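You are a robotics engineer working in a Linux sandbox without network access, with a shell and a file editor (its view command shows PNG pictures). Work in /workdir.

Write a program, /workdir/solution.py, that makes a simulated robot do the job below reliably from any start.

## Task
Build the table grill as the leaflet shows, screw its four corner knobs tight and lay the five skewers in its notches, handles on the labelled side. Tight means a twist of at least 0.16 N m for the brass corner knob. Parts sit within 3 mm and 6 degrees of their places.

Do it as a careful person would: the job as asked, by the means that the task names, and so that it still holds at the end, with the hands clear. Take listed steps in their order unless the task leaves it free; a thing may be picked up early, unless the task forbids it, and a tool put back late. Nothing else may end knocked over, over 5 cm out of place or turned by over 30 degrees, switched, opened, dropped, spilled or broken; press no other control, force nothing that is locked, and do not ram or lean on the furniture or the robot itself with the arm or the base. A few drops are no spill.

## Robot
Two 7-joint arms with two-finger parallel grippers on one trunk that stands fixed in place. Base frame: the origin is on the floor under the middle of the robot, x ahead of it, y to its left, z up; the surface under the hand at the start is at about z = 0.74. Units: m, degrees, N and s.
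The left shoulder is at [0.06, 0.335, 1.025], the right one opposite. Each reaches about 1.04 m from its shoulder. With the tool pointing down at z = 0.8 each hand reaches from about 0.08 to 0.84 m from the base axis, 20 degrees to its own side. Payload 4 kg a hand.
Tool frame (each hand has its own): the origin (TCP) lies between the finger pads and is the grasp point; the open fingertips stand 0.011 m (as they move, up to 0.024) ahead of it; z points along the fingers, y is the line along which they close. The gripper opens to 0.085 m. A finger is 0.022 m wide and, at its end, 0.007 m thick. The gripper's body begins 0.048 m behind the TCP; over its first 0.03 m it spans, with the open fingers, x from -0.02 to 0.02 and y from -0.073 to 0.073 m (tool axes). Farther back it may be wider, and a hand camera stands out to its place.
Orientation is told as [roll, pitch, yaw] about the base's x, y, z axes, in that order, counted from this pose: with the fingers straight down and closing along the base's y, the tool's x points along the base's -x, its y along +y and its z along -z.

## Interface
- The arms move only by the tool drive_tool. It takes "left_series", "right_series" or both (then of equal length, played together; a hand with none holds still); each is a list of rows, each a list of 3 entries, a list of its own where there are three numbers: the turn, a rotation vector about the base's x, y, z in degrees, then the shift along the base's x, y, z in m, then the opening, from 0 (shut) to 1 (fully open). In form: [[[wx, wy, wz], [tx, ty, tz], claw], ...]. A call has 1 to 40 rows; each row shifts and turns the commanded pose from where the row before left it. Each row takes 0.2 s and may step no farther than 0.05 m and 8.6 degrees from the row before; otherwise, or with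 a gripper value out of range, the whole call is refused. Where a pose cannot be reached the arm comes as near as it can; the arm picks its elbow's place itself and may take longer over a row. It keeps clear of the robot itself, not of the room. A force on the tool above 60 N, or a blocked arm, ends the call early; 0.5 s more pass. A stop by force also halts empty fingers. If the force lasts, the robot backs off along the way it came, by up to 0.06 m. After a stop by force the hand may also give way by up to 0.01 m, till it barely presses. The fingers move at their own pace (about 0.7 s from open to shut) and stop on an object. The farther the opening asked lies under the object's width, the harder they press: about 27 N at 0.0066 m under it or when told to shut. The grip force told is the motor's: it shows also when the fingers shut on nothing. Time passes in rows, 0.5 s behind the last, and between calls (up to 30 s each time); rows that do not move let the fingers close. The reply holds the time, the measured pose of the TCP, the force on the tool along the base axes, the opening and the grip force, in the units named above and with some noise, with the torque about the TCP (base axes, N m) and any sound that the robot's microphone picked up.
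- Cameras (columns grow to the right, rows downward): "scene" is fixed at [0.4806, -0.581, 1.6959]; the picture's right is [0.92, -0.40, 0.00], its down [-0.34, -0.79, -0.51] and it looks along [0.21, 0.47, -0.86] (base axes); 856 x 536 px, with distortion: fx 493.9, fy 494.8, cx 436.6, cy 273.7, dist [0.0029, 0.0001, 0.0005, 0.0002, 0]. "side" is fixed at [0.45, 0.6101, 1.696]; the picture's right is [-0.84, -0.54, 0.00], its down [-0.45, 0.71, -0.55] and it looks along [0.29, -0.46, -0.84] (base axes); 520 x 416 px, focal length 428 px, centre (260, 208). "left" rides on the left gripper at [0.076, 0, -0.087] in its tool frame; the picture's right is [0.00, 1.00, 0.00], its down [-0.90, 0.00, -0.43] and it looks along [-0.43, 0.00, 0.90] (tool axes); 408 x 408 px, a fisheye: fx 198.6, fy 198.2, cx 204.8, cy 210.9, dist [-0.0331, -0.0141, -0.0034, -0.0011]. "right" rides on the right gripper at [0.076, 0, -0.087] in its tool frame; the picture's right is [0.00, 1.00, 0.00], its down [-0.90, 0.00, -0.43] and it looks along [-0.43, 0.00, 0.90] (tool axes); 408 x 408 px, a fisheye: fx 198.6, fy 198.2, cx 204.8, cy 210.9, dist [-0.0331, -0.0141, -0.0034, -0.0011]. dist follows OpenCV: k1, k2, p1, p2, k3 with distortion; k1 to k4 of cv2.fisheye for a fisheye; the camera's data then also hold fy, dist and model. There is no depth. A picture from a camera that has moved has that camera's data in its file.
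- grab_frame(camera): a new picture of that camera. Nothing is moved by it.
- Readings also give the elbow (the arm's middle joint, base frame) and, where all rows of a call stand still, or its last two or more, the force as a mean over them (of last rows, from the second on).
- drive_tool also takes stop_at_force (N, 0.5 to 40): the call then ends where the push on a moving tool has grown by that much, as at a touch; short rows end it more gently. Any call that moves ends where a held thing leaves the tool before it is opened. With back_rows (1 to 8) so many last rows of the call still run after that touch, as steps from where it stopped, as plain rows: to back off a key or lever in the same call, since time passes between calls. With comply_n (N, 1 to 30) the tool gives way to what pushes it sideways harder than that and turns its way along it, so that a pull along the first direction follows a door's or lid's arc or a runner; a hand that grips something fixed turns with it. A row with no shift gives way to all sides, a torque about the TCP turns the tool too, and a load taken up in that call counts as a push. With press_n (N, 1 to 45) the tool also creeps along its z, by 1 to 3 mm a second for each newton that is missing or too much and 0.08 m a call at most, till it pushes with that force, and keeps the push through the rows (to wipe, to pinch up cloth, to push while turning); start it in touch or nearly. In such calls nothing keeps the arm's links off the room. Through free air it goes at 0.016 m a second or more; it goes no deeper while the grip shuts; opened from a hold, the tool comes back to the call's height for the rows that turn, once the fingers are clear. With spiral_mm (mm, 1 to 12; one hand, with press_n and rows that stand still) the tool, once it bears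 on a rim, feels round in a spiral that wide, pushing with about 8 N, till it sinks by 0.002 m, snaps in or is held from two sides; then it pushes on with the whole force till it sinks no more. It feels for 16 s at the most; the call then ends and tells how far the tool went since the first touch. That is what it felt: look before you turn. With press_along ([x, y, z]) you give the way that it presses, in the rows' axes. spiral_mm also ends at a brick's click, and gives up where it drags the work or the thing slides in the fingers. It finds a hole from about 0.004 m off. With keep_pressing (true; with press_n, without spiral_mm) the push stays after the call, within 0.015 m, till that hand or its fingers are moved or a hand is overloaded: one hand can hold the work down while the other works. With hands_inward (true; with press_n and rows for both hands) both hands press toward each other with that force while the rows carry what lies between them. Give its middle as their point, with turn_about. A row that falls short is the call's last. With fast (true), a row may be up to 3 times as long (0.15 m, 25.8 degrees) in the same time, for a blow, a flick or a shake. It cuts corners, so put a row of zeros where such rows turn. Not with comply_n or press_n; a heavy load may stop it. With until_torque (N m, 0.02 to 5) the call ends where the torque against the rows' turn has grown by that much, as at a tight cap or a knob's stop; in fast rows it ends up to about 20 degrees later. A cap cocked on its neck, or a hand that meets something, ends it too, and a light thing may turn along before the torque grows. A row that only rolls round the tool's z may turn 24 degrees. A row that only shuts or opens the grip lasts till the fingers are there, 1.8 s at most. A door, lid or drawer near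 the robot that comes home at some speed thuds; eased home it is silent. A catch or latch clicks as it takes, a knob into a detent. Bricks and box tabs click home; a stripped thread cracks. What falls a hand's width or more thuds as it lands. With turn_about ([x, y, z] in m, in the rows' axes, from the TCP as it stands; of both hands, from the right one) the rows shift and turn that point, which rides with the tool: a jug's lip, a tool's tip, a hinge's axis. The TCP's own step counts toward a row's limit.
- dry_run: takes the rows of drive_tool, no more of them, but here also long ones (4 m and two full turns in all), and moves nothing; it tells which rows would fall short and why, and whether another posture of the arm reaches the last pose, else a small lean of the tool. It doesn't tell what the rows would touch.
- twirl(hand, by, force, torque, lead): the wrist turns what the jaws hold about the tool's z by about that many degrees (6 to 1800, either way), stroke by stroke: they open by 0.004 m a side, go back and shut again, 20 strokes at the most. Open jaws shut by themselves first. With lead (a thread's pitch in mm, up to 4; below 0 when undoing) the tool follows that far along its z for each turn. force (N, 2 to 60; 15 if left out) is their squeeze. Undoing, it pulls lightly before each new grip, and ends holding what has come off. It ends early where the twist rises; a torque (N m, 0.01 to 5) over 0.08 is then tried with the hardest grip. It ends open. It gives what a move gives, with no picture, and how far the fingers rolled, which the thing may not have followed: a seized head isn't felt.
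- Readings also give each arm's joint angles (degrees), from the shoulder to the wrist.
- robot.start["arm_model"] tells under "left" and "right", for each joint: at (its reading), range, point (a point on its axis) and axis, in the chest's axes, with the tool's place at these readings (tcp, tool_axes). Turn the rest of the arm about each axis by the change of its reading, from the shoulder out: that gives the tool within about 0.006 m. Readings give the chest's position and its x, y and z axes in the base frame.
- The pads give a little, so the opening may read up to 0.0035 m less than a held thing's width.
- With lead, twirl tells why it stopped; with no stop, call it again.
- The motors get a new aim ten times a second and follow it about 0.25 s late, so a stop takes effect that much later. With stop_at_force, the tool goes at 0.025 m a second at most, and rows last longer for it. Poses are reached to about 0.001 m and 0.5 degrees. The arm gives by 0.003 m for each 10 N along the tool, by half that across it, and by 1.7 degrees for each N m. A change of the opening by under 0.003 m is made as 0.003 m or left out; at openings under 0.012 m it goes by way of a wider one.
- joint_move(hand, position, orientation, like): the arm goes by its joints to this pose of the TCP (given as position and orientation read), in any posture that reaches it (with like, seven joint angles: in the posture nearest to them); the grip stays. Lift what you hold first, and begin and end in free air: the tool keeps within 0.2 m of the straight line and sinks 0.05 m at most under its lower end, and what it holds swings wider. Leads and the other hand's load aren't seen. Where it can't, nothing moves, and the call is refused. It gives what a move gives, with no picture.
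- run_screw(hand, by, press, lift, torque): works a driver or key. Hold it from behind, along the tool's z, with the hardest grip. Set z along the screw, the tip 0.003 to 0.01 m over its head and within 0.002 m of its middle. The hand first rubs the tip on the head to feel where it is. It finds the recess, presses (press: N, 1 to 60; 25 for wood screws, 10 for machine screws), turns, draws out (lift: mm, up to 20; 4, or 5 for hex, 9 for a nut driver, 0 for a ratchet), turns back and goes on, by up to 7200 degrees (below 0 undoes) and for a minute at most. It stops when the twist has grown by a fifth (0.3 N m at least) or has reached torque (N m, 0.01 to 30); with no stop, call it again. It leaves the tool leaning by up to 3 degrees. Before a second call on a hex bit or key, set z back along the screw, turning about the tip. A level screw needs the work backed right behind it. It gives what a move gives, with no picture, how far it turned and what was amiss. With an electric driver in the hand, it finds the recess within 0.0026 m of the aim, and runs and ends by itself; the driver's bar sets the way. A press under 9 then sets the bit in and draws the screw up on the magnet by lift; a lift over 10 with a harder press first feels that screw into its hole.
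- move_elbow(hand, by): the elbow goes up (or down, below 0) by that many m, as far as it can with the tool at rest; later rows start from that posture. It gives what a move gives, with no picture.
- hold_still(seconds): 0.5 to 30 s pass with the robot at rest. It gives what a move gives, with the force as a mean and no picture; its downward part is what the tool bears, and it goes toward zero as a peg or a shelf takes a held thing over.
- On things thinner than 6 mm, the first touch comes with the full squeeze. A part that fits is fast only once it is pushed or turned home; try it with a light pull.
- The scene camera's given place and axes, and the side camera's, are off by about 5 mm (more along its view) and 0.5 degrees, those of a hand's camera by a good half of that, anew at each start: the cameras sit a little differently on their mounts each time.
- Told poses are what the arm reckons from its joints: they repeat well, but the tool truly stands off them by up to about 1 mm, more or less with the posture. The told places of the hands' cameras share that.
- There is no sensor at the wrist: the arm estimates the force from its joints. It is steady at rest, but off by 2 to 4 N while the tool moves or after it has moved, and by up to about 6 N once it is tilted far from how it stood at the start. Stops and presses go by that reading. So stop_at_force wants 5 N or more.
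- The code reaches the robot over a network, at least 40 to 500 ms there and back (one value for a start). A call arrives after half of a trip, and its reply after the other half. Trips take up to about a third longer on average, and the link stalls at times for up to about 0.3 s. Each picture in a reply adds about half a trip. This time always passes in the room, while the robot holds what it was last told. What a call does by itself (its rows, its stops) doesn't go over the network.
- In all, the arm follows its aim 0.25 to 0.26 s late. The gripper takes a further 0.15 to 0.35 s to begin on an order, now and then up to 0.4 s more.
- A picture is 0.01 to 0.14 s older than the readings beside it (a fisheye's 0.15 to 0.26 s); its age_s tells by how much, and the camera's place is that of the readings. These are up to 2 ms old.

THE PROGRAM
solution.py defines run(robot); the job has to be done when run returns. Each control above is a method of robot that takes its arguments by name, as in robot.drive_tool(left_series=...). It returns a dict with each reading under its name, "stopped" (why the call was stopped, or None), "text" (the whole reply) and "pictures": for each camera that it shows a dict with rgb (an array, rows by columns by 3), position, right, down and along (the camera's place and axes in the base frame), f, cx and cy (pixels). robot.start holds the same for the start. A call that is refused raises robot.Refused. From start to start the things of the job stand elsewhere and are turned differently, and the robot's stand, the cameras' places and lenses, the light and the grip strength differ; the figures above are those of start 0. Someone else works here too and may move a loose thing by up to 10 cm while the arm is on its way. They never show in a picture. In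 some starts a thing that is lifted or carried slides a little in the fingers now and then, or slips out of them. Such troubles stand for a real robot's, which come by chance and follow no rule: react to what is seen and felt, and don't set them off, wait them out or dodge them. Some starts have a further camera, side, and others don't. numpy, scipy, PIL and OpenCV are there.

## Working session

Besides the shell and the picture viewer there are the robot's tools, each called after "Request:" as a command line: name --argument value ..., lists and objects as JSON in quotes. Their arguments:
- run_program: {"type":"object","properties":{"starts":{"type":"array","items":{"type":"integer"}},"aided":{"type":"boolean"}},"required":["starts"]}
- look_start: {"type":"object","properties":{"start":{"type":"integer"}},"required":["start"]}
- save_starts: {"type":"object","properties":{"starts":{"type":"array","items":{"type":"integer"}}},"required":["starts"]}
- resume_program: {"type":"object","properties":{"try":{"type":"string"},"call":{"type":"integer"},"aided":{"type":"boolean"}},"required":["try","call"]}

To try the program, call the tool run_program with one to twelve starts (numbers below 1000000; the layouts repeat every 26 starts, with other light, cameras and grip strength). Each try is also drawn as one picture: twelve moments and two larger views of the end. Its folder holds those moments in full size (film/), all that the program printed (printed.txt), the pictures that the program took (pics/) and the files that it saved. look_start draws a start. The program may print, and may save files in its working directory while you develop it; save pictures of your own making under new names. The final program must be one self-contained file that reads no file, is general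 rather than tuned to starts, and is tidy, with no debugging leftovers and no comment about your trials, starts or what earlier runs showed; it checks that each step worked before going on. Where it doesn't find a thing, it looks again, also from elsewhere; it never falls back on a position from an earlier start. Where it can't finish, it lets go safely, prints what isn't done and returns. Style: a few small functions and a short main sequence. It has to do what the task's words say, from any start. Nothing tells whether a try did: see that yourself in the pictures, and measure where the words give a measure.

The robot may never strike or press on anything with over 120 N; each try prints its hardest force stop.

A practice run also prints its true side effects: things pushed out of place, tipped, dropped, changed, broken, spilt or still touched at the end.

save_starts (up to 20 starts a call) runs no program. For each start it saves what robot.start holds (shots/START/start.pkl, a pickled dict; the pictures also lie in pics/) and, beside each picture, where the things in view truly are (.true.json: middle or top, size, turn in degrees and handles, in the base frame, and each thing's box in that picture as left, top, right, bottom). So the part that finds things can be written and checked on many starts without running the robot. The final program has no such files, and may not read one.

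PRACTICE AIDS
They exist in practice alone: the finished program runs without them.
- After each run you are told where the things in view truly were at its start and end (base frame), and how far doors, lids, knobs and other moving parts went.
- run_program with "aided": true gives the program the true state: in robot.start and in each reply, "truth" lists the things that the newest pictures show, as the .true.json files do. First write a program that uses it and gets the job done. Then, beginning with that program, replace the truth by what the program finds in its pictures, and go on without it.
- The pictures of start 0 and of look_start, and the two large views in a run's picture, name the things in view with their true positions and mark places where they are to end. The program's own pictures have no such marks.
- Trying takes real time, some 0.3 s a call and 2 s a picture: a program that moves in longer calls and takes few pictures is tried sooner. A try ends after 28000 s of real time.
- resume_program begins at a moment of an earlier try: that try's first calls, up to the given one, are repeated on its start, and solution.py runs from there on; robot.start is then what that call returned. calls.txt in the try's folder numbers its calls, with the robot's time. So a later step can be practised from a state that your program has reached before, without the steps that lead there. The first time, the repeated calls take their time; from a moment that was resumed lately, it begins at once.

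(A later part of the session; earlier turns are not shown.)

Request:
run_program --starts '[1,10,24,3]' --aided true

```text
start 1: the program ran to its end; ended at 505 s after 185 calls; force stops 0; side effects: none; picture: runs/024_start1/film.png
truly, at the start (base frame, m): notched grill wall middle [0.67, 0.195, 0.778], turned 0.0 degrees; grill end wall middle [0.541, 0.065, 0.778], turned -90.0 degrees; cast charcoal grate middle [0.591, 0.38, 0.754], turned -10.0 degrees; notched grill wall middle [0.67, 0.247, 0.778], turned 0.0 degrees; grill end wall middle [0.525, -0.186, 0.747], turned 86.0 degrees; cast charcoal grate middle [0.751, 0.37, 0.754], turned -163.0 degrees; dark-handled skewer middle [0.7, -0.227, 0.76], turned -90.0 degrees; dark-handled skewer middle [0.7, -0.271, 0.76], turned -90.0 degrees; dark-handled skewer middle [0.7, -0.315, 0.76], turned -90.0 degrees; dark-handled skewer middle [0.7, -0.359, 0.76], turned -90.0 degrees; dark-handled skewer middle [0.763, -0.48, 0.745], turned 128.0 degrees; brass corner knob middle [0.586, -0.106, 0.752], turned -139.0 degrees; brass corner knob middle [0.581, -0.166, 0.752], turned -54.0 degrees; brass corner knob middle [0.515, -0.343, 0.752], turned 164.0 degrees; brass corner knob middle [0.565, -0.49, 0.752], turned 97.0 degrees; table grill pan middle [0.705, -0.015, 0.801], turned -90.0 degrees
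truly, at the end (base frame, m): notched grill wall middle [0.67, 0.195, 0.778], turned 0.0 degrees; grill end wall middle [0.541, 0.065, 0.778], turned -90.0 degrees; cast charcoal grate middle [0.591, 0.38, 0.754], turned -10.0 degrees; notched grill wall middle [0.67, 0.247, 0.778], turned 0.0 degrees; grill end wall middle [0.525, -0.186, 0.747], turned 86.0 degrees; cast charcoal grate middle [0.751, 0.37, 0.754], turned -163.0 degrees; dark-handled skewer middle [0.7, -0.227, 0.76], turned -90.0 degrees; dark-handled skewer middle [0.7, -0.271, 0.76], turned -90.0 degrees; dark-handled skewer middle [0.7, -0.315, 0.76], turned -90.0 degrees; dark-handled skewer middle [0.7, -0.359, 0.76], turned -90.0 degrees; dark-handled skewer middle [0.763, -0.48, 0.745], turned 128.0 degrees; brass corner knob middle [0.769, 0.115, 0.862], turned -151.0 degrees; brass corner knob middle [0.581, -0.166, 0.752], turned -54.0 degrees; brass corner knob middle [0.769, -0.145, 0.862], turned -84.0 degrees; brass corner knob middle [0.565, -0.49, 0.752], turned 97.0 degrees
The grill is built, its knobs are tight and the skewers lie in it.

start 10: the program ran to its end; ended at 451 s after 129 calls; force stops 0; side effects: none; picture: runs/024_start10/film.png
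truly, at the start (base frame, m): notched grill wall middle [0.72, 0.145, 0.778], turned 0.0 degrees; grill end wall middle [0.579, 0.024, 0.761], turned 120.0 degrees; cast charcoal grate middle [0.659, 0.425, 0.754], turned 69.0 degrees; notched grill wall middle [0.72, 0.197, 0.778], turned 0.0 degrees; grill end wall middle [0.591, -0.145, 0.778], turned -90.0 degrees; cast charcoal grate middle [0.949, 0.323, 0.754], turned 77.0 degrees; dark-handled skewer middle [0.75, -0.277, 0.76], turned -90.0 degrees; dark-handled skewer middle [0.75, -0.321, 0.76], turned -90.0 degrees; dark-handled skewer middle [0.75, -0.365, 0.76], turned -90.0 degrees; dark-handled skewer middle [0.75, -0.409, 0.76], turned -90.0 degrees; dark-handled skewer middle [0.739, -0.501, 0.747], turned 69.0 degrees; brass corner knob middle [0.587, -0.498, 0.752], turned 108.0 degrees; brass corner knob middle [0.787, -0.229, 0.752], turned -108.0 degrees; brass corner knob middle [0.588, -0.311, 0.752], turned 37.0 degrees; brass corner knob middle [0.57, -0.246, 0.752], turned -16.0 degrees; table grill pan middle [0.755, -0.065, 0.801], turned -90.0 degrees
truly, at the end (base frame, m): notched grill wall middle [0.72, 0.145, 0.778], turned 0.0 degrees; grill end wall middle [0.579, 0.024, 0.761], turned 120.0 degrees; cast charcoal grate middle [0.659, 0.425, 0.754], turned 69.0 degrees; notched grill wall middle [0.72, 0.197, 0.778], turned 0.0 degrees; grill end wall middle [0.591, -0.145, 0.778], turned -90.0 degrees; cast charcoal grate middle [0.949, 0.323, 0.754], turned 77.0 degrees; dark-handled skewer middle [0.75, -0.277, 0.76], turned -90.0 degrees; dark-handled skewer middle [0.75, -0.321, 0.76], turned -90.0 degrees; dark-handled skewer middle [0.75, -0.365, 0.76], turned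 -90.0 degrees; dark-handled skewer middle [0.75, -0.409, 0.76], turned -90.0 degrees; dark-handled skewer middle [0.739, -0.501, 0.747], turned 69.0 degrees; brass corner knob middle [0.587, -0.498, 0.752], turned 108.0 degrees; brass corner knob middle [0.82, 0.065, 0.862], turned -160.0 degrees; brass corner knob middle [0.588, -0.311, 0.752], turned 37.0 degrees; brass corner knob middle [0.57, -0.246, 0.752], turned -16.0 degrees
While tightening knob 1: the knob did not get tight.
The grill is built, its knobs are tight and the skewers lie in it.

start 24: the program ran to its end; ended at 438 s after 164 calls; force stops 0; side effects: none; picture: runs/024_start24/film.png
truly, at the start (base frame, m): notched grill wall middle [0.72, 0.195, 0.778], turned 0.0 degrees; grill end wall middle [0.537, 0.042, 0.747], turned -104.0 degrees; cast charcoal grate middle [0.648, 0.372, 0.754], turned -74.0 degrees; notched grill wall middle [0.72, 0.247, 0.778], turned 0.0 degrees; grill end wall middle [0.654, -0.037, 0.747], turned 93.0 degrees; cast charcoal grate middle [0.837, 0.346, 0.754], turned -175.0 degrees; dark-handled skewer middle [0.75, -0.227, 0.76], turned -90.0 degrees; dark-handled skewer middle [0.701, -0.176, 0.745], turned -88.0 degrees; dark-handled skewer middle [0.75, -0.315, 0.76], turned -90.0 degrees; dark-handled skewer middle [0.75, -0.359, 0.76], turned -90.0 degrees; dark-handled skewer middle [0.749, -0.501, 0.745], turned -51.0 degrees; brass corner knob middle [0.58, -0.27, 0.752], turned -95.0 degrees; brass corner knob middle [0.548, -0.075, 0.752], turned 55.0 degrees; brass corner knob middle [0.589, -0.374, 0.752], turned 135.0 degrees; brass corner knob middle [0.59, -0.427, 0.752], turned -136.0 degrees; table grill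 pan middle [0.755, -0.015, 0.801], turned -90.0 degrees
truly, at the end (base frame, m): notched grill wall middle [0.72, 0.195, 0.778], turned 0.0 degrees; grill end wall middle [0.537, 0.042, 0.747], turned -104.0 degrees; cast charcoal grate middle [0.648, 0.372, 0.754], turned -74.0 degrees; notched grill wall middle [0.72, 0.247, 0.778], turned 0.0 degrees; grill end wall middle [0.654, -0.037, 0.747], turned 93.0 degrees; cast charcoal grate middle [0.837, 0.346, 0.754], turned -175.0 degrees; dark-handled skewer middle [0.75, -0.227, 0.76], turned -90.0 degrees; dark-handled skewer middle [0.701, -0.176, 0.745], turned -88.0 degrees; dark-handled skewer middle [0.75, -0.315, 0.76], turned -90.0 degrees; dark-handled skewer middle [0.75, -0.359, 0.76], turned -90.0 degrees; dark-handled skewer middle [0.749, -0.501, 0.745], turned -51.0 degrees; brass corner knob middle [0.82, -0.145, 0.868], turned 165.0 degrees; brass corner knob middle [0.819, 0.115, 0.862], turned -4.0 degrees; brass corner knob middle [0.589, -0.374, 0.752], turned 135.0 degrees; brass corner knob middle [0.59, -0.427, 0.752], turned -136.0 degrees
While tightening knob 1: the knob did not get tight.
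The grill is built, its knobs are tight and the skewers lie in it.

start 3: the program ran to its end; ended at 505 s after 175 calls; force stops 0; side effects: none; picture: runs/024_start3/film.png
truly, at the start (base frame, m): notched grill wall middle [0.67, 0.345, 0.778], turned 0.0 degrees; grill end wall middle [0.535, 0.228, 0.761], turned 109.0 degrees; cast charcoal grate middle [0.618, 0.591, 0.754], turned -160.0 degrees; notched grill wall middle [0.67, 0.397, 0.778], turned 0.0 degrees; grill end wall middle [0.566, 0.08, 0.761], turned -100.0 degrees; cast charcoal grate middle [0.914, 0.48, 0.754], turned -8.0 degrees; dark-handled skewer middle [0.758, -0.062, 0.758], turned 86.0 degrees; dark-handled skewer middle [0.7, -0.121, 0.76], turned -90.0 degrees; dark-handled skewer middle [0.7, -0.165, 0.76], turned -90.0 degrees; dark-handled skewer middle [0.7, -0.209, 0.76], turned -90.0 degrees; dark-handled skewer middle [0.724, -0.331, 0.745], turned -66.0 degrees; brass corner knob middle [0.562, -0.028, 0.752], turned 58.0 degrees; brass corner knob middle [0.552, -0.392, 0.752], turned 104.0 degrees; brass corner knob middle [0.515, 0.08, 0.752], turned 131.0 degrees; brass corner knob middle [0.564, -0.275, 0.752], turned -153.0 degrees; table grill pan middle [0.705, 0.135, 0.801], turned -90.0 degrees
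truly, at the end (base frame, m): notched grill wall middle [0.67, 0.345, 0.778], turned 0.0 degrees; grill end wall middle [0.535, 0.228, 0.761], turned 109.0 degrees; cast charcoal grate middle [0.618, 0.591, 0.754], turned -160.0 degrees; notched grill wall middle [0.67, 0.397, 0.778], turned 0.0 degrees; grill end wall middle [0.566, 0.08, 0.761], turned -100.0 degrees; cast charcoal grate middle [0.914, 0.48, 0.754], turned -8.0 degrees; dark-handled skewer middle [0.758, -0.062, 0.758], turned 86.0 degrees; dark-handled skewer middle [0.7, -0.121, 0.76], turned -90.0 degrees; dark-handled skewer middle [0.7, -0.165, 0.76], turned -90.0 degrees; dark-handled skewer middle [0.7, -0.209, 0.76], turned -90.0 degrees; dark-handled skewer middle [0.724, -0.331, 0.745], turned -66.0 degrees; brass corner knob middle [0.767, 0.265, 0.862], turned 27.0 degrees; brass corner knob middle [0.552, -0.392, 0.752], turned 104.0 degrees; brass corner knob middle [0.769, 0.005, 0.863], turned 84.0 degrees; brass corner knob middle [0.564, -0.275, 0.752], turned -153.0 degrees
The grill is built, its knobs are tight and the skewers lie in it.
```

```bash
cd /workdir; for s in 10 24 1 3; do echo == $s; grep -v "travel\|merits\|found\|   pan " runs/024_start$s/log.txt | awk '$1>90' | cut -c1-290 | grep -v "line up\|slid\|held\| gap \|refined\|plan "; done
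```

```text
== 10
  93 c 24 p20     grate 1.01 1.01 1.00 0.78
  93 c 34 p20     grate 0.79 0.78 0.78 0.00 0.00
  93 c 40 p20     long wall 0.97 0.94
  93 c 43 p20     long wall 0.92
  93 c 49 p20     end wall 0.94 0.11
  93 c 56 p20     end wall 1.27 1.26 0.45 0.11
  93 c 61 p20     knob 1.02 1.01 0.92 0.90 0.89 -0.67
  93 c 69 p20     knob 1.01 0.92 0.90 0.89 -0.67
  93 c 76 p20     knob 0.92 0.90 0.89 -0.67
  93 c 82 p20     knob 0.90 0.89 -0.67
  93 c 94 p20     skewer 0.96 0.95 0.89 0.87 0.18
  93 c 95 p20     skewer 0.95 0.89 0.87 0.18
  93 c 97 p20     skewer 0.89 0.87 0.18
  93 c 98 p20     skewer 0.87 0.18
  93 c103 p20     skewer 0.85 0.85 0.18 -1.39
 175 c119 p24   knob height 0.0007114542492605569
 183 c121 p26 misfit knob 0.08
 183 c121 p26 tighten left 36 20
 218 c121 p26   strokes 0.0245 [-0.24, 0.39, -0.13] [1.9, -0.6, -0.9] [([0.82, 0.065, 0.867], -119.0), ([0.755, -0.065, 0.801], -90.0)]
 243 c121 p26   strokes 0.0245 [-0.09, 0.13, -0.07] [0.6, 0.5, 1.1] [([0.82, 0.065, 0.867], -58.0), ([0.755, -0.065, 0.801], -90.0)]
 267 c121 p26   strokes 0.0248 [-0.11, 0.15, -0.1] [0.6, -1.1, -0.8] [([0.82, 0.064, 0.866], 2.0), ([0.755, -0.065, 0.801], -90.0)]
 292 c121 p26   strokes 0.0245 [-0.15, 0.3, 0.03] [0.1, 2.0, -0.1] [([0.821, 0.064, 0.865], 63.0), ([0.755, -0.065, 0.801], -90.0)]
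 313 c121 p26   strokes 0.0245 [-0.39, 0.28, -0.11] [2.3, 3.8, -0.1] [([0.821, 0.064, 0.864], -178.0), ([0.755, -0.065, 0.801], -90.0)]
 381 c122 p26 twirl 1728 None 570.0 [([0.821, 0.064, 0.863], -79.0), ([0.755, -0.065, 0.801], -90.0)]
 405 c123 p27 !! While tightening knob 1: the knob did not get tight.
 405 c123 p27 tighten left 36 22
 443 c123 p27 twirl 1728 the twist at the wrist rose to the torque asked for 213.0 [([0.82, 0.065, 0.862], -160.0), ([0.755, -0.065, 0.801], -90.0)]
 451 c123 p27 !! The grill is built, its knobs are tight and the skewers lie in it.
== 24
 142 c116 p24   knob height 0.0034366555755879213
 154 c118 p26 misfit knob 0.18
 154 c118 p26 tighten left 36 20
 179 c118 p26   strokes 0.0245 [0.14, 0.16, -0.26] [1.7, -0.8, -1.2] [([0.82, 0.115, 0.867], 32.0), ([0.755, -0.015, 0.801], -90.0)]
 200 c118 p26   strokes 0.0245 [-0.28, 0.38, -0.13] [0.9, 0.3, -1.0] [([0.82, 0.115, 0.867], 92.0), ([0.755, -0.015, 0.801], -90.0)]
 220 c118 p26   strokes 0.0245 [0.03, 0.27, -0.2] [1.4, -0.1, -0.4] [([0.82, 0.115, 0.866], 152.0), ([0.755, -0.015, 0.801], -90.0)]
 242 c118 p26   strokes 0.0245 [-0.01, 0.46, -0.27] [2.6, 0.8, -0.2] [([0.821, 0.114, 0.865], -149.0), ([0.755, -0.015, 0.801], -90.0)]
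 260 c118 p26   strokes 0.0245 [-0.23, 0.37, -0.19] [2.7, -0.4, 0.1] [([0.821, 0.114, 0.864], -28.0), ([0.755, -0.015, 0.801], -90.0)]
 325 c119 p26 twirl 1728 None 453.0 [([0.821, 0.114, 0.863], -173.0), ([0.755, -0.015, 0.801], -90.0)]
 341 c120 p27 !! While tightening knob 1: the knob did not get tight.
 341 c120 p27 tighten left 36 18
 375 c120 p27 twirl 1728 the twist at the wrist rose to the torque asked for 213.0 [([0.819, 0.115, 0.862], -4.0), ([0.755, -0.015, 0.801], -90.0)]
 428 c133 p33   knob height 0.0004672376867880246
 434 c134 p35 misfit knob 0.13
 438 c134 p35 !! The grill is built, its knobs are tight and the skewers lie in it.
== 1
 138 c109 p24   knob height 0.0006173346676826563
 144 c111 p26 misfit knob 0.28
 144 c111 p26 tighten left 120 10
 165 c111 p26   strokes 0.0247 [0.29, -0.12, 0.1] [-2.2, -3.5, -0.5] [([0.769, 0.115, 0.868], -46.0), ([0.704, -0.015, 0.801], -90.0)]
 178 c111 p26   strokes 0.0245 [-0.06, -0.13, -0.08] [-4.4, -1.5, -2.3] [([0.769, 0.115, 0.867], 63.0), ([0.704, -0.015, 0.801], -90.0)]
 192 c111 p26   strokes 0.0245 [0.19, -0.08, 0.04] [-4.3, -3.9, 0.6] [([0.769, 0.115, 0.866], -177.0), ([0.704, -0.015, 0.801], -90.0)]
 206 c111 p26   strokes 0.0240 [-0.19, 0.06, -0.06] [-4.6, 1.3, -1.7] [([0.769, 0.115, 0.866], -56.0), ([0.704, -0.015, 0.801], -90.0)]
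 220 c111 p26   strokes 0.0245 [-0.1, 0.26, 0.16] [-3.8, -0.1, 0.0] [([0.769, 0.115, 0.865], 63.0), ([0.704, -0.015, 0.801], -90.0)]
 234 c111 p26   strokes 0.0245 [-0.19, 0.24, 0.12] [-2.8, 0.6, -0.2] [([0.769, 0.115, 0.864], -177.0), ([0.704, -0.015, 0.801], -90.0)]
 248 c111 p26   strokes 0.0240 [0.0, 0.13, 0.01] [-2.4, -2.0, -1.1] [([0.769, 0.115, 0.864], -57.0), ([0.704, -0.015, 0.801], -90.0)]
 295 c111 p26 twirl 1680 the twist at the wrist rose to the torque asked for 413.0 [([0.769, 0.115, 0.862], -151.0), ([0.704, -0.015, 0.801], -90.0)]
 346 c126 p30   knob height -2.509343154066812e-05
 352 c127 p32 misfit knob 0.26
 352 c127 p32 tighten right 84 6
 376 c127 p32   strokes 0.0245 [-0.06, -0.01, 0.15] [2.3, -1.4, 2.4] [([0.77, -0.145, 0.867], -76.0), ([0.704, -0.015, 0.801], -90.0)]
 394 c127 p32   strokes 0.0245 [0.04, -0.2, 0.04] [0.6, -1.4, 4.2] [([0.77, -0.145, 0.866], -53.0), ([0.704, -0.015, 0.801], -90.0)]
 413 c128 p32   strokes 0.0240 [0.04, 0.25, 0.17] [5.4, 0.9, 0.7] [([0.77, -0.145, 0.866], -29.0), ([0.704, -0.015, 0.801], -90.0)]
 431 c128 p32   strokes 0.0245 [-0.05, -0.04, 0.0] [2.4, -0.5, 1.6] [([0.769, -0.145, 0.865], -10.0), ([0.704, -0.015, 0.801], -90.0)]
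 450 c128 p32   strokes 0.0245 [0.11, -0.03, 0.04] [1.7, -1.0, 2.9] [([0.769, -0.145, 0.864], 6.0), ([0.704, -0.015, 0.801], -90.0)]
 498 c128 p32 twirl 1680 the twist at the wrist rose to the torque asked for 445.0 [([0.769, -0.145, 0.862], -84.0), ([0.704, -0.015, 0.801], -90.0)]
 505 c128 p32 !! The grill is built, its knobs are tight and the skewers lie in it.
== 3
 138 c116 p24   knob height 0.004185824763916823
 152 c119 p26 misfit knob 0.30
 152 c119 p26 tighten left 84 4
 177 c119 p26   strokes 0.0240 [0.26, 0.28, 0.18] [4.0, -2.1, 1.1] [([0.767, 0.266, 0.867], 38.0), ([0.703, 0.135, 0.801], -89.0)]
 194 c119 p26   strokes 0.0237 [-0.13, 0.36, -0.03] [0.9, 1.7, -0.8] [([0.767, 0.266, 0.866], 61.0), ([0.703, 0.135, 0.801], -89.0)]
 212 c119 p26   strokes 0.0240 [-0.57, -0.12, 0.12] [0.7, 1.0, -2.1] [([0.767, 0.266, 0.866], 86.0), ([0.703, 0.135, 0.801], -89.0)]
 229 c119 p26   strokes 0.0243 [-0.3, 0.22, 0.11] [0.8, 2.2, -0.4] [([0.767, 0.266, 0.865], 102.0), ([0.703, 0.135, 0.801], -89.0)]
 247 c119 p26   strokes 0.0240 [-0.07, 0.21, 0.07] [3.4, -0.9, 0.3] [([0.767, 0.266, 0.864], 127.0), ([0.703, 0.135, 0.801], -89.0)]
 294 c119 p26 twirl 1680 the twist at the wrist rose to the torque asked for 449.0 [([0.767, 0.266, 0.862], 28.0), ([0.703, 0.135, 0.801], -89.0)]
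 344 c134 p30   knob height 0.005912655440290182
 355 c136 p32 misfit knob 0.15
 355 c136 p32 tighten left 48 16
 387 c136 p32   strokes 0.0243 [-0.22, -0.09, 0.09] [-0.4, 2.8, -1.7] [([0.77, 0.006, 0.867], 178.0), ([0.703, 0.135, 0.801], -89.0)]
 408 c136 p32   strokes 0.0243 [-0.29, -0.09, 0.13] [3.8, -1.8, -0.8] [([0.769, 0.006, 0.867], 178.0), ([0.703, 0.135, 0.801], -89.0)]
 429 c136 p32   strokes 0.0243 [-0.43, 0.23, -0.03] [2.2, -0.1, -0.1] [([0.769, 0.006, 0.865], 179.0), ([0.703, 0.135, 0.801], -90.0)]
 450 c136 p32   strokes 0.0243 [-0.39, 0.17, 0.11] [1.1, -0.4, -1.0] [([0.769, 0.005, 0.864], 177.0), ([0.703, 0.135, 0.801], -90.0)]
 462 c136 p32   strokes 0.0243 [-0.56, 0.05, 0.08] [1.2, -0.5, -1.3] [([0.769, 0.005, 0.864], -1.0), ([0.703, 0.135, 0.801], -90.0)]
 499 c137 p32 twirl 1728 the twist at the wrist rose to the torque asked for 242.0 [([0.769, 0.005, 0.863], 84.0), ([0.703, 0.135, 0.801], -90.0)]
 505 c137 p32 !! The grill is built, its knobs are tight and the skewers lie in it.
```

```bash
cd /workdir && grep -l "twirl" dev/*.py tmp/*.py old/* 2>/dev/null; grep -n "twirl" dev/x*.py | cut -c1-220; grep -h "twirl" runs/0{0,1}*/printed.txt runs/0{0,1,2}*/log.txt 2>/dev/null| cut -c1-330 | awk 'NR<=14'; grep -h "twirl" runs/02[0-2]*/log.txt | cut -c1-200 | head -40; ls runs/024_start3 | grep -v pkl; grep -n twirl runs/024_start3/calls.txt | cut -c1-300
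```

```text
dev/e10.py
dev/fake.py
dev/x20.py
tmp/e1.py
tmp/e22.py
tmp/e28.py
dev/x20.py:21:    r = arm.call('twirl', hand=arm.name, lead=1.0, **k)
dev/x20.py:22:    note(0, 'twirl', k, 'off', (arm.pose.p - tool.p) * 1000, tool.twist_to(arm.pose)[3:], 'gap %.4f' % arm.gap, arm.read('joint angles'), short_text(r), knob_truth(arm, p))
dev/x20.py:26:def by_twirl(shop, knob, lean=None, by=720, more=(), n=6):
dev/x20.py:67:        knob(2, by_twirl, 0, more=(0.2,)); knob(3, by_twirl, 0, more=(0.3, 0.45, 0.7, 1.0, 1.5))
dev/x20.py:69:        knob(0, by_twirl, 10, by=180, n=14); knob(1, by_twirl, 16, by=90, n=8)
>> twirl 203.2 the jaws are shut, and hold nothing | right_position: [0.6225, -0.1349, 0.813] / right_orientation: [-0.6, -1.6, -150.7] / right_force: [1.3, 2.3, 0.3] / right_mean force: [0.63, 3.11, -0.38] / right_ft_torque: [0.03, 0.01, 0.0] / right_finger_gap: 0.0 / right_grip_force: 30.0 / fingers rolled: 0.0 / strokes: 0 / 
>> twirl 206.0 the jaws are shut, and hold nothing | right_position: [0.6226, -0.1349, 0.813] / right_orientation: [-0.7, -1.6, -150.7] / right_force: [0.7, 0.2, 0.7] / right_mean force: [0.72, 0.65, 0.59] / right_ft_torque: [0.13, 0.0, 0.02] / right_finger_gap: 0.0 / right_grip_force: 30.1 / fingers rolled: 0.0 / strokes: 0 / s
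>> twirl 208.8 the jaws are shut, and hold nothing | right_position: [0.6226, -0.1349, 0.813] / right_orientation: [-0.7, -1.6, -150.7] / right_force: [0.6, 0.3, 0.5] / right_mean force: [0.67, 0.22, 0.52] / right_ft_torque: [0.09, -0.02, 0.03] / right_finger_gap: 0.0 / right_grip_force: 29.9 / fingers rolled: 0.0 / strokes: 0 /
>> twirl 211.6 the jaws are shut, and hold nothing | right_position: [0.6226, -0.1349, 0.813] / right_orientation: [-0.7, -1.6, -150.7] / right_force: [0.7, 0.2, 0.6] / right_mean force: [0.7, 0.17, 0.52] / right_ft_torque: [0.12, 0.0, 0.04] / right_finger_gap: 0.0 / right_grip_force: 29.6 / fingers rolled: 0.0 / strokes: 0 / st
>> twirl 64.1 None | position: [0.6397, -0.1458, 0.8822] / orientation: [-0.5, 0.6, 179.0] / force: [0.8, 0.4, 2.0] / mean force: [0.76, 0.37, 1.91] / ft_torque: [-0.09, -0.14, 0.07] / finger_gap: 0.0353 / grip_force: 0.1 / fingers rolled: 360.0 / strokes: 4
>> twirl 96.9 None | position: [0.6394, -0.1463, 0.882] / orientation: [-1.0, 0.7, 178.9] / force: [-1.4, -0.9, 1.9] / mean force: [-1.34, -1.17, 2.05] / ft_torque: [0.06, -0.34, 0.03] / finger_gap: 0.0353 / grip_force: 0.0 / fingers rolled: 360.0 / strokes: 4
>> twirl 128.7 None | position: [0.6398, -0.1462, 0.8816] / orientation: [-1.2, 0.7, 179.0] / force: [-0.8, 0.5, 0.7] / mean force: [-0.85, 0.54, 0.62] / ft_torque: [-0.2, -0.25, 0.06] / finger_gap: 0.0353 / grip_force: 0.0 / fingers rolled: 360.0 / strokes: 4
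>> twirl 161.4 None | position: [0.6401, -0.1461, 0.8811] / orientation: [-1.6, 0.5, 179.1] / force: [-1.4, -0.6, 2.2] / mean force: [-1.3, -0.83, 2.02] / ft_torque: [0.0, -0.28, 0.02] / finger_gap: 0.0353 / grip_force: 0.1 / fingers rolled: 360.0 / strokes: 4
>> twirl 205.6 the grip shut on nothing | position: [0.7636, -0.1454, 0.8857] / orientation: [5.4, 14.1, -159.4] / force: [-3.1, 0.5, 1.3] / mean force: [-3.42, 0.09, 2.18] / ft_torque: [-0.25, -0.28, -0.01] / finger_gap: 0.0 / grip_force: 22.0 / heard: thud / fingers rolled: 160.0 / strokes: 2 / stopped: the grip shut on nothin
>> twirl 207.7 the jaws are shut, and hold nothing | position: [0.7639, -0.1455, 0.8858] / orientation: [5.4, 14.1, -159.4] / force: [-2.9, 0.6, 0.7] / mean force: [-3.0, 0.72, 0.79] / ft_torque: [-0.22, -0.3, -0.01] / finger_gap: 0.0 / grip_force: 21.6 / fingers rolled: 0.0 / strokes: 0 / stopped: the jaws are shut, and hold no
>> twirl 209.9 the jaws are shut, and hold nothing | position: [0.7639, -0.1455, 0.8858] / orientation: [5.4, 14.1, -159.4] / force: [-3.0, 0.6, 0.5] / mean force: [-2.95, 0.66, 0.67] / ft_torque: [-0.24, -0.33, -0.01] / finger_gap: 0.0 / grip_force: 22.4 / fingers rolled: 0.0 / strokes: 0 / stopped: the jaws are shut, and hold 
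>> twirl 212.1 the jaws are shut, and hold nothing | position: [0.7639, -0.1455, 0.8858] / orientation: [5.4, 14.1, -159.4] / force: [-2.9, 0.7, 0.7] / mean force: [-2.95, 0.67, 0.67] / ft_torque: [-0.25, -0.3, -0.01] / finger_gap: 0.0 / grip_force: 21.9 / fingers rolled: 0.0 / strokes: 0 / stopped: the jaws are shut, and hold n
>> twirl 69.0 None | position: [0.6402, -0.1449, 0.8832] / orientation: [0.1, -0.4, 179.8] / force: [-0.7, -0.8, 0.2] / mean force: [-0.64, -0.84, 0.28] / ft_torque: [0.31, -0.12, -0.05] / finger_gap: 0.0352 / grip_force: 0.2 / fingers rolled: 360.0 / strokes: 4
>> twirl 101.7 None | position: [0.6404, -0.1448, 0.8819] / orientation: [0.4, -0.1, 179.8] / force: [-0.8, -1.2, -1.1] / mean force: [-0.87, -1.02, -1.11] / ft_torque: [0.41, -0.13, 0.03] / finger_gap: 0.0352 / grip_force: 0.2 / fingers rolled: 360.0 / strokes: 4
 191 c 30 p30 twirl {'by': 720, 'force': 15, 'torque': 0.2} off [-0.   0.2 -2. ] [  -0.8   -0.3 -179.7] gap 0.0356 [-1.2, 53.0, -39.0, 63.9, 31.8, 72.5, 145.5] fingers rolled: 720.0 | strokes: 5 [([0.
 249 c 30 p30 twirl {'by': 720, 'force': 15, 'torque': 0.2} off [-0.   0.2 -4.1] [   0.    -0.9 -179.7] gap 0.0351 [-1.1, 53.3, -38.6, 63.3, 31.0, 72.8, 146.1] fingers rolled: 720.0 | strokes: 5 [([0.
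 314 c 30 p30 twirl {'by': 720, 'force': 15, 'torque': 0.2} off [-0.2 -0.5 -6.2] [ -0.8   1.2 115. ] gap 0.0356 [4.2, 50.1, -24.2, 64.1, 18.4, 69.0, 88.2] fingers rolled: 685.0 | strokes: 6 | stopped:
 325 c 30 p30 twirl {'by': 90, 'force': 15, 'torque': 0.2} off [-0.  -0.2 -6.4] [ -0.9   0.9 119.3] gap 0.0351 [4.0, 50.5, -25.1, 63.6, 19.3, 69.7, 92.0] fingers rolled: 2.0 | strokes: 2 | stopped: th
 441 c 34 p38 twirl {'by': 720, 'force': 15, 'torque': 0.2} off [-0.6 -0.9 -1.4] [ 0.2 -0.4  0. ] gap 0.0356 [17.8, 51.6, -9.6, 56.3, 7.5, 72.9, -26.1] fingers rolled: 720.0 | strokes: 6 [([0.64, -0.0
 500 c 34 p38 twirl {'by': 720, 'force': 15, 'torque': 0.2} off [-0.1 -1.3 -2.9] [ 0.2 -0.5  0.2] gap 0.0356 [20.4, 51.4, -3.0, 56.4, 2.0, 72.6, -23.2] fingers rolled: 720.0 | strokes: 6 [([0.64, -0.0
 566 c 34 p38 twirl {'by': 720, 'force': 15, 'torque': 0.2} off [-0.2 -0.9 -3.9] [ 0.2 -0.8 -8.9] gap 0.0356 [20.5, 51.7, -3.0, 56.0, 2.0, 73.1, -14.2] fingers rolled: 693.0 | strokes: 7 | stopped: th
 583 c 34 p38 twirl {'by': 90, 'force': 15, 'torque': 0.3} off [-0.4 -0.8 -4.1] [-0.3 -0.7 86.2] gap 0.0356 [29.3, 51.8, 18.1, 57.1, -15.2, 73.6, -99.7] fingers rolled: 90.0 | strokes: 3 [([0.64, -0.0
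 598 c 34 p38 twirl {'by': 90, 'force': 15, 'torque': 0.45} off [-0.3 -1.2 -3.9] [ -0.4  -0.6 115.8] gap 0.0356 [31.8, 52.3, 24.4, 57.4, -20.3, 74.4, -126.4] fingers rolled: 90.0 | strokes: 2 [([0.64,
 612 c 34 p38 twirl {'by': 90, 'force': 15, 'torque': 0.7} off [ 0.7 -0.6 -3.9] [ -1.   -0.4 145.3] gap 0.0356 [34.1, 53.5, 30.6, 56.6, -25.2, 76.2, -153.5] fingers rolled: 90.0 | strokes: 2 [([0.64, 
 633 c 34 p38 twirl {'by': 90, 'force': 15, 'torque': 1.0} off [-0.7 -1.6 -3.5] [ -0.6  -0.2 114.8] gap 0.0356 [31.9, 52.2, 24.2, 57.4, -19.7, 74.4, -125.7] fingers rolled: 90.0 | strokes: 2 [([0.639,
 647 c 34 p38 twirl {'by': 90, 'force': 15, 'torque': 1.5} off [-0.7 -0.9 -3.2] [ -0.9  -0.1 144.9] gap 0.0356 [34.3, 53.2, 30.5, 57.1, -24.8, 75.9, -153.2] fingers rolled: 90.0 | strokes: 2 [([0.639,
 182 c 30 p30 twirl {'by': 180, 'force': 15, 'torque': 0.2} off [ 1.3 -0.2 -1.2] [-0.7 -0.2 -0.1] gap 0.0365 [17.1, 62.7, 3.7, 32.2, -4.9, 75.4, 5.0] fingers rolled: 180.0 | strokes: 3 [([0.77, 0.115,
 202 c 30 p30 twirl {'by': 180, 'force': 15, 'torque': 0.2} off [ 0.5  0.1 -1.8] [-0.4 -0.3  0. ] gap 0.0355 [17.0, 62.6, 2.6, 32.5, -3.6, 75.3, 4.7] fingers rolled: 180.0 | strokes: 3 [([0.77, 0.115,
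 220 c 30 p30 twirl {'by': 180, 'force': 15, 'torque': 0.2} off [ 1.2 -0.2 -3.2] [-0.8 -0.1 -0.1] gap 0.0355 [16.6, 62.7, 1.6, 32.6, -3.0, 74.9, 4.6] fingers rolled: 180.0 | strokes: 3 [([0.77, 0.115,
 240 c 30 p30 twirl {'by': 180, 'force': 15, 'torque': 0.2} off [ 1.1  0.  -3.9] [-1.1  0.2  0.4] gap 0.0353 [16.1, 62.4, 0.6, 33.5, -2.4, 74.0, 5.0] fingers rolled: 180.0 | strokes: 3 [([0.77, 0.115,
 259 c 30 p30 twirl {'by': 180, 'force': 15, 'torque': 0.2} off [ 1.   0.  -4.6] [-1.3  0.1  0.4] gap 0.0355 [15.8, 62.5, -0.2, 33.4, -2.0, 74.1, 5.0] fingers rolled: 180.0 | strokes: 3 [([0.77, 0.115
 279 c 30 p30 twirl {'by': 180, 'force': 15, 'torque': 0.2} off [ 0.8 -0.1 -5. ] [-1.5 -0.1  0.3] gap 0.0355 [15.7, 62.7, -0.6, 32.9, -1.6, 74.6, 4.8] fingers rolled: 180.0 | strokes: 3 [([0.77, 0.115
 299 c 30 p30 twirl {'by': 180, 'force': 15, 'torque': 0.2} off [ 0.5  0.2 -5.6] [-1.6 -0.   0.8] gap 0.0355 [15.5, 62.6, -1.0, 33.4, -1.5, 74.1, 5.3] fingers rolled: 180.0 | strokes: 3 [([0.77, 0.115
 319 c 30 p30 twirl {'by': 180, 'force': 15, 'torque': 0.2} off [ 0.4  0.3 -6.3] [-1.9 -0.   1. ] gap 0.0355 [15.3, 62.7, -1.3, 33.3, -1.5, 74.2, 5.6] fingers rolled: 180.0 | strokes: 3 [([0.77, 0.115
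 339 c 30 p30 twirl {'by': 180, 'force': 15, 'torque': 0.2} off [ 0.5 -0.2 -6.8] [-2.2  0.1  0.8] gap 0.0355 [15.1, 62.6, -1.7, 33.6, -1.5, 73.9, 5.5] fingers rolled: 180.0 | strokes: 3 [([0.77, 0.115
 359 c 30 p30 twirl {'by': 180, 'force': 15, 'torque': 0.2} off [ 0.3  0.5 -7.1] [-2.  -0.1  1.4] gap 0.0355 [15.1, 62.9, -1.7, 33.0, -1.3, 74.5, 6.0] fingers rolled: 180.0 | strokes: 3 [([0.77, 0.115
 378 c 30 p30 twirl {'by': 180, 'force': 15, 'torque': 0.2} off [ 0.8  0.4 -7.5] [-2.4  0.1  0.9] gap 0.0355 [14.9, 62.8, -1.8, 33.5, -1.6, 74.0, 5.8] fingers rolled: 180.0 | strokes: 3 [([0.77, 0.115
 398 c 30 p30 twirl {'by': 180, 'force': 15, 'torque': 0.2} off [ 0.2  0.6 -8.1] [-2.4  0.1  0.5] gap 0.0355 [14.9, 62.6, -1.8, 34.0, -1.6, 73.6, 5.5] fingers rolled: 180.0 | strokes: 3 [([0.77, 0.115
 411 c 30 p30 twirl {'by': 180, 'force': 15, 'torque': 0.2} off [ 0.5  0.4 -7.9] [-2.2  0.5 12.2] gap 0.0365 [14.5, 62.5, -3.6, 34.2, 0.2, 73.3, 16.4] fingers rolled: 2.0 | strokes: 2 | stopped: the t
 479 c 34 p38 twirl {'by': 90, 'force': 15, 'torque': 0.2} off [ 0.  -0.6  1.1] [-0.  -0.3 89.8] gap 0.0360 [12.8, 54.2, -2.0, 51.4, -0.2, 58.7, -83.6] fingers rolled: 90.0 | strokes: 2 [([0.77, -0.14
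 487 c 34 p38 twirl {'by': 90, 'force': 15, 'torque': 0.2} off [ 0.  -0.4  2.1] [  0.   -0.1 179.9] gap 0.0377 [22.1, 54.7, 22.1, 52.3, -23.4, 60.5, -162.3] fingers rolled: 90.0 | strokes: 2 [([0.77, 
 508 c 34 p38 twirl {'by': 90, 'force': 15, 'torque': 0.2} off [-0.1 -0.6  3.3] [  0.2   0.5 149.8] gap 0.0360 [20.6, 54.1, 17.8, 52.6, -18.9, 59.4, -134.5] fingers rolled: 90.0 | strokes: 2 [([0.77, 
 522 c 34 p38 twirl {'by': 90, 'force': 15, 'torque': 0.2} off [-0.9 -0.3  3.6] [  0.2   0.9 179.6] gap 0.0367 [23.4, 54.6, 24.8, 52.9, -25.2, 60.6, -161.4] fingers rolled: 90.0 | strokes: 2 [([0.77, 
 546 c 34 p38 twirl {'by': 90, 'force': 15, 'torque': 0.2} off [-4.1  0.1 13.9] [ -0.    0.7 119.5] gap 0.0000 [19.4, 52.7, 13.8, 53.1, -14.5, 59.3, -106.6] fingers rolled: 60.0 | strokes: 1 | stopped
 741 c 68 p104   twirl None 40.0 [(0.865, 139.0, 0)]
 801 c 68 p104   twirl None 40.0 [(0.863, 3.0, 0)]
 824 c 68 p104   twirl None 40.0 [(0.863, -123.0, 0)]
 847 c 69 p104   twirl None 40.0 [(0.863, 107.0, 0)]
 870 c 69 p104   twirl None 40.0 [(0.862, -14.0, 0)]
 898 c 69 p104   twirl the twist at the wrist rose to the torque asked for 15.0 [(0.862, -25.0, 0)]
 937 c 87 p129   twirl None 40.0 [(0.864, 153.0, 0)]
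 960 c 87 p129   twirl None 40.0 [(0.863, 23.0, 0)]
 983 c 88 p129   twirl None 40.0 [(0.863, -106.0, 0)]
1006 c 88 p129   twirl None 40.0 [(0.863, 125.0, 0)]
calls.txt
film
film.png
log.txt
pics
printed.txt
solution.py
105:105 293.9 s twirl
171:171 498.6 s twirl
```

```bash
cd /workdir && cat dev/x20.py; for d in runs/020*; do echo == $d; grep -v "travel\|merits\|found\|   pan \|line up\|slid\|held\| gap 0.02\|refined\|plan " $d/log.txt | awk '$1>100' | sed -E 's/off \[[^]]*\] \[[^]]*\]//; s/gap [0-9.]+ \[[^]]*\]//; s/the twist at the wrist //; s/, \(\[0.7[05][0-9], [-0-9.]*, 0.801\], -?[0-9.]*\)//' | cut -c1-230; done | grep -v "'by': 180\|'by': 720" | head -90
```

```text
def short_text(r):
    return ' | '.join(l for l in r['text'].split('\n') if not l.startswith(('left_', 'right_', 'chest', 'time')))[:600]
def knob_truth(arm, p):
    arm.call('grab_frame', camera=arm.name)
    l = [t for t in arm.state.get('truth', []) if 'knob' in t['name'] and norm(t['centre'] - p) < 0.04]
    return [(t['centre'], t['yaw'], t['tilt']) for t in l]
def approach(shop, knob, lean=None):
    allowed = True if lean is None else np.array([abs(angle(g.hold.z, -Z) - lean) < 1 for g in KNOB.grasps])
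    options = [(arm, efforts(shop, arm, knob, shop.pan.pose @ knob.seat, True, allowed)) for arm in shop.arms]
    plan = min((cheapest(knob, arm, effort, effort, True) for arm, effort in options), key=lambda plan: plan.cost)
    arm, tool = plan.arm, plan.start @ plan.grasp.hold
    note(0, 'approach', arm.name, plan.cost, angle(tool.z, -Z))
    shop.park(shop.other(arm))
    arm.opening = plan.grasp.opening
    shop.go(arm, tool.back(0.035))
    arm.settle(tool.back(0.03))
    arm.move(tool, step=0.005, stop_at_force=6)
    return arm, tool
def tw(arm, tool, p, **k):
    r = arm.call('twirl', hand=arm.name, lead=1.0, **k)
    note(0, 'twirl', k, 'off', (arm.pose.p - tool.p) * 1000, tool.twist_to(arm.pose)[3:], 'gap %.4f' % arm.gap, arm.read('joint angles'), short_text(r), knob_truth(arm, p))
    return r
def leave(arm):
    arm.open_to(0.038); arm.move(arm.pose.back(0.04), step=0.015)
def by_twirl(shop, knob, lean=None, by=720, more=(), n=6):
    arm, tool = approach(shop, knob, lean)
    for _ in range(n):
        if tw(arm, tool, knob.middle, by=by, force=15, torque=0.2)['stopped']: break
    for t in more:
        tw(arm, tool, knob.middle, by=90, force=15, torque=t)
    leave(arm)
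def arc(tool, centre, a, b, size):
    t = np.linspace(a, b, int(abs(b - a) / size) + 2)[1:]
    return spun(Z, t, centre) @ tool + np.outer(t - a, Z) * MM / 360 * (b < a)
def by_strokes(shop, knob, lean=None, half=45, fast_turns=3, tq=0.15):
    arm, tool = approach(shop, knob, lean)
    centre, at, total, hits = knob.pose.p, 0, 0, 0
    while total < 360 * 7.2 and hits < 2:
        base = tool + -Z * MM * total / 360
        arm.opening = 0.034
        arm.drive(arm.rows(arm.pose[None], 1) * (total > 0) + arm.rows(Pose.join([arm.pose, arc(base, centre, at, half, 22)]), 1), fast=True)
        arm.open_to(0)
        g, t0 = arm.gap, arm.read('ft_torque')
        fast = total < 360 * fast_turns
        stopped = arm.drive(arm.rows(Pose.join([arm.pose, arc(base, centre, half, -half, 22 if fast else 8)])), **({'fast': True} if fast else {'until_torque': tq}))
        at = rotvec(arm.pose.R @ base.R.T)[2]
        total += half - at
        hits = hits + 1 if stopped else 0
        note(0, 'stroke %.0f tot %.0f gap %.4f %.4f' % (half - at, total, g, arm.gap), t0, arm.read('ft_torque'), arm.read('force'), short_text(arm.state) if stopped else '', knob_truth(arm, centre) if total % 360 < 2 * half or stopped else '')
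    arm.open_to(0.034)
    arm.move(*arc(base, centre, at, 0, 8), rest=1)
    for _ in range(2):
        tw(arm, tool, knob.middle, by=40, force=15, torque=0.2)
    leave(arm)
def run(robot):
    shop = Shop(robot)
    start_notes(shop)
    key = min(KEYS, key=lambda k: norm(vec(*KEYS[k]) - robot.start['left_position']))
    shop.get_bearings()
    def knob(i, f, *a, **k):
        t = install(shop, KNOB, KNOB.seats[i])
        try: f(shop, t, *a, **k)
        except Trouble as e:
            print('trouble', e); free_hands(shop, e)
    if key == 0:
        knob(2, by_twirl, 0, more=(0.2,)); knob(3, by_twirl, 0, more=(0.3, 0.45, 0.7, 1.0, 1.5))
    if key == 1:
        knob(0, by_twirl, 10, by=180, n=14); knob(1, by_twirl, 16, by=90, n=8)
    if key == 4:
        knob(0, by_strokes, 16); knob(1, by_strokes, 16, half=30, tq=0.2)
    if key == 11:
        knob(2, by_strokes, 0, half=60); knob(3, by_strokes, 0, half=60, tq=0.25)
    if key in (7, 18):
        for kind in (LONG_WALL, SKEWER):
            for seat in kind.seats:
                install(shop, kind, seat)
    for arm in shop.arms:
        shop.park(arm)
== runs/020_start0
 124 c 29 p27   knob height 0.00023700578234064906
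 134 c 30 p30 misfit knob 0.47
 134 c 30 p30 approach left 0.17116791655316504 0.0
 325 c 30 p30 twirl {'by': 90, 'force': 15, 'torque': 0.2}   fingers rolled: 2.0 | strokes: 2 | stopped: rose to the torque asked for [([0.64, 0.165, 0.862], 136.0, 0)]
 365 c 32 p35   knob height -0.00023233213500117866
 374 c 34 p38 misfit knob 0.36
 374 c 34 p38 approach right 0.1994049205030508 0.0
 583 c 34 p38 twirl {'by': 90, 'force': 15, 'torque': 0.3}   fingers rolled: 90.0 | strokes: 3 [([0.64, -0.095, 0.862], 171.0, 0)]
 598 c 34 p38 twirl {'by': 90, 'force': 15, 'torque': 0.45}   fingers rolled: 90.0 | strokes: 2 [([0.64, -0.095, 0.862], 171.0, 0)]
 612 c 34 p38 twirl {'by': 90, 'force': 15, 'torque': 0.7}   fingers rolled: 90.0 | strokes: 2 [([0.64, -0.095, 0.862], 171.0, 0)]
 633 c 34 p38 twirl {'by': 90, 'force': 15, 'torque': 1.0}   fingers rolled: 90.0 | strokes: 2 [([0.639, -0.095, 0.862], 171.0, 0)]
 647 c 34 p38 twirl {'by': 90, 'force': 15, 'torque': 1.5}   fingers rolled: 90.0 | strokes: 2 [([0.639, -0.095, 0.862], 170.0, 0)]
== runs/020_start1
 135 c 29 p27   knob height 0.0025026546543081007
 141 c 29 p27   knob height 0.0019026546543080558
 151 c 29 p30 misfit knob 0.60
 151 c 29 p30 approach left 1.5546277710322607 10.0
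 454 c 33 p35   knob height 0.00014451269456594584
 464 c 33 p38 misfit knob 0.38
 464 c 33 p38 approach right 0.38272329844151376 15.999999999999996
 479 c 34 p38 twirl {'by': 90, 'force': 15, 'torque': 0.2}   fingers rolled: 90.0 | strokes: 2 [([0.77, -0.145, 0.868], -177.0, 0)]
 487 c 34 p38 twirl {'by': 90, 'force': 15, 'torque': 0.2}   fingers rolled: 90.0 | strokes: 2 [([0.77, -0.145, 0.868], 96.0, 0)]
 508 c 34 p38 twirl {'by': 90, 'force': 15, 'torque': 0.2}   fingers rolled: 90.0 | strokes: 2 [([0.77, -0.145, 0.868], 6.0, 0)]
 522 c 34 p38 twirl {'by': 90, 'force': 15, 'torque': 0.2}   fingers rolled: 90.0 | strokes: 2 [([0.77, -0.145, 0.867], -83.0, 0)]
 546 c 34 p38 twirl {'by': 90, 'force': 15, 'torque': 0.2}   fingers rolled: 60.0 | strokes: 1 | stopped: the grip shut on nothing [([0.771, -0.145, 0.867], -146.0, 0)]
== runs/020_start11
 147 c 27 p23 !! 147 s: no clear way for the left arm
 211 c 30 p30   knob height 0.0009930319461008974
 223 c 31 p33 misfit knob 0.15
 223 c 31 p33 approach left 0.18617311142774967 0.0
== runs/020_start18
 116 c 25 p23 stuck right stopped in row 34 (right hand): the arm was blocked; the commanded pose is now the measured one [0.636, 0.1942, 0.7914] [10.0, 7.2, -126.2] [46.1, 83.4, 21.2, 2.2, -12.3, 86.0, 7.9] [-1.2, 6.9, -0.3] time
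 116 c 25 p23 !! 116 s: the right arm stopped short: stopped in row 34 (right hand): the arm was blocked; the commanded pose is now the measured one
 130 c 26 p25   elbow right [0.13, 0.0499, 1.191]
 141 c 27 p26   gap 0.002 short [-0.5  0.5  0.2 -0.1 -0.  -0.1]
 189 c 32 p38   feet [68.7 68.2] [-0.3  0.3  2.5  0.1 -0.1  0.2] [-2.7, 1.8, -1.7]
 208 c 34 p44   feet [65.9 68. ] [-0.7 -0.1  0.9 -0.2  0.5  0.1] [2.7, 2.2, 0.4]
 227 c 35 p47 misfit long wall 0.56
 251 c 37 p50   gap 0.002 short [-0.3  0.   0.6 -0.4 -0.1 -0. ]
 283 c 40 p56   feet [65.8 67.1] [ 0.4 -0.2  0.5 -0.1  0.3 -0.3] [0.2, 1.2, -1.9]
 302 c 41 p59 misfit long wall 0.67
 323 c 41 p62   gap 0.0148 short [-0.3  0.1 -0.2 -0.1 -0.   0.2]
 351 c 44 p67 misfit skewer 1.15
 362 c 44 p69 misfit skewer 1.11
 374 c 45 p70   gap 0.0148 short [ 0.1  0.2  0.3 -0.1 -0.1  0.1]
 410 c 48 p79 misfit skewer 1.04
 415 c 49 p81 misfit skewer 2.07
 427 c 49 p82   gap 0.0148 short [ 0.3  0.2  0.2  0.  -0.2 -0.1]
 458 c 51 p89 misfit skewer 0.89
 479 c 52 p92   gap 0.0148 short [ 0.2  0.7 -0.1 -0.2 -0.   0.2]
 516 c 55 p101 misfit skewer 1.61
 527 c 56 p103 misfit skewer 2.42
 538 c 57 p104   gap 0.0148 short [ 0.1  0.1 -0.4  0.3 -0.2 -0.1]
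 574 c 60 p113 misfit skewer 1.42
 580 c 61 p115 misfit skewer 2.21
 591 c 61 p116   gap 0.0148 short [-0.4  0.7 -0.  -0.2  0.3  0. ]
 626 c 64 p125 misfit skewer 0.53
 647 c 65 p128   gap 0.0148 short [-0.2 -0.6  1.   0.2  0.2  0.1]
 688 c 68 p137 misfit skewer 0.60
 710 c 69 p140   gap 0.0148 short [-0.8 -0.   0.7 -0.3  0.2  0.2]
 716 c 69 p140   elbow left [0.1021, -0.03, 1.2379]
 753 c 73 p149 misfit skewer 1.49
 763 c 73 p151 misfit skewer 2.54
 775 c 74 p152   gap 0.0148 short [ 0.8  0.1 -0.3  0.1  0.2 -0. ]
 811 c 77 p161 misfit skewer 0.72
 816 c 78 p161   elbow right [0.412, -0.1851, 1.204]
 833 c 79 p164   gap 0.0148 short [-1.2  0.1  0.  -0.   0.3  0.2]
 864 c 80 p167   gap 0.0153 short [-0.7  0.1 -0.1  0.1  0.   0.1]
 902 c 83 p176 misfit skewer 0.91
== runs/020_start4
 136 c 24 p25   knob height 0.0021595781675273207
 148 c 25 p28 misfit knob 0.63
 148 c 25 p28 approach left 0.37168617228124723 16.000000000000007
== runs/020_start7
 163 c 27 p27   gap 0.0057 short [ 0.1 -0.4  0.2  0.2 -0.2 -0.1]
 215 c 32 p39   feet [67.4 67.2] [ 0.3 -0.2  1.3 -0.2 -0.  -0. ] [-0.8, 1.5, -1.4]
 237 c 33 p42 misfit long wall 0.53
 257 c 35 p45   gap 0.0021 short [-1.1 -0.5 -0.6  0.2 -0.2 -0.1]
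 293 c 37 p51   feet [67.7 67.7] [-1.  -0.2  1.7  0.3  0.  -0.2] [-0.9, -0.2, -1.3]
 314 c 38 p54 misfit long wall 0.54
 338 c 39 p57   gap 0.0147 short [0.1 0.6 0.4 0.1 0.  0.4]
 382 c 42 p66 misfit skewer 0.53
 403 c 43 p69   gap 0.0147 short [ 0.2  0.1  1.1 -0.   0.1  0.1]
 445 c 46 p78 misfit skewer 0.57
 461 c 47 p81   gap 0.0147 short [-0.5  0.1  0.1  0.1 -0.3  0. ]
 497 c 50 p88 misfit skewer 0.78
 515 c 51 p91   gap 0.0147 short [ 0.5 -0.8  0.4  0.1 -0.2  0.3]
 557 c 54 p100 misfit skewer 1.01
 563 c 54 p102 gone skewer 0.14 0.18 0.00
```

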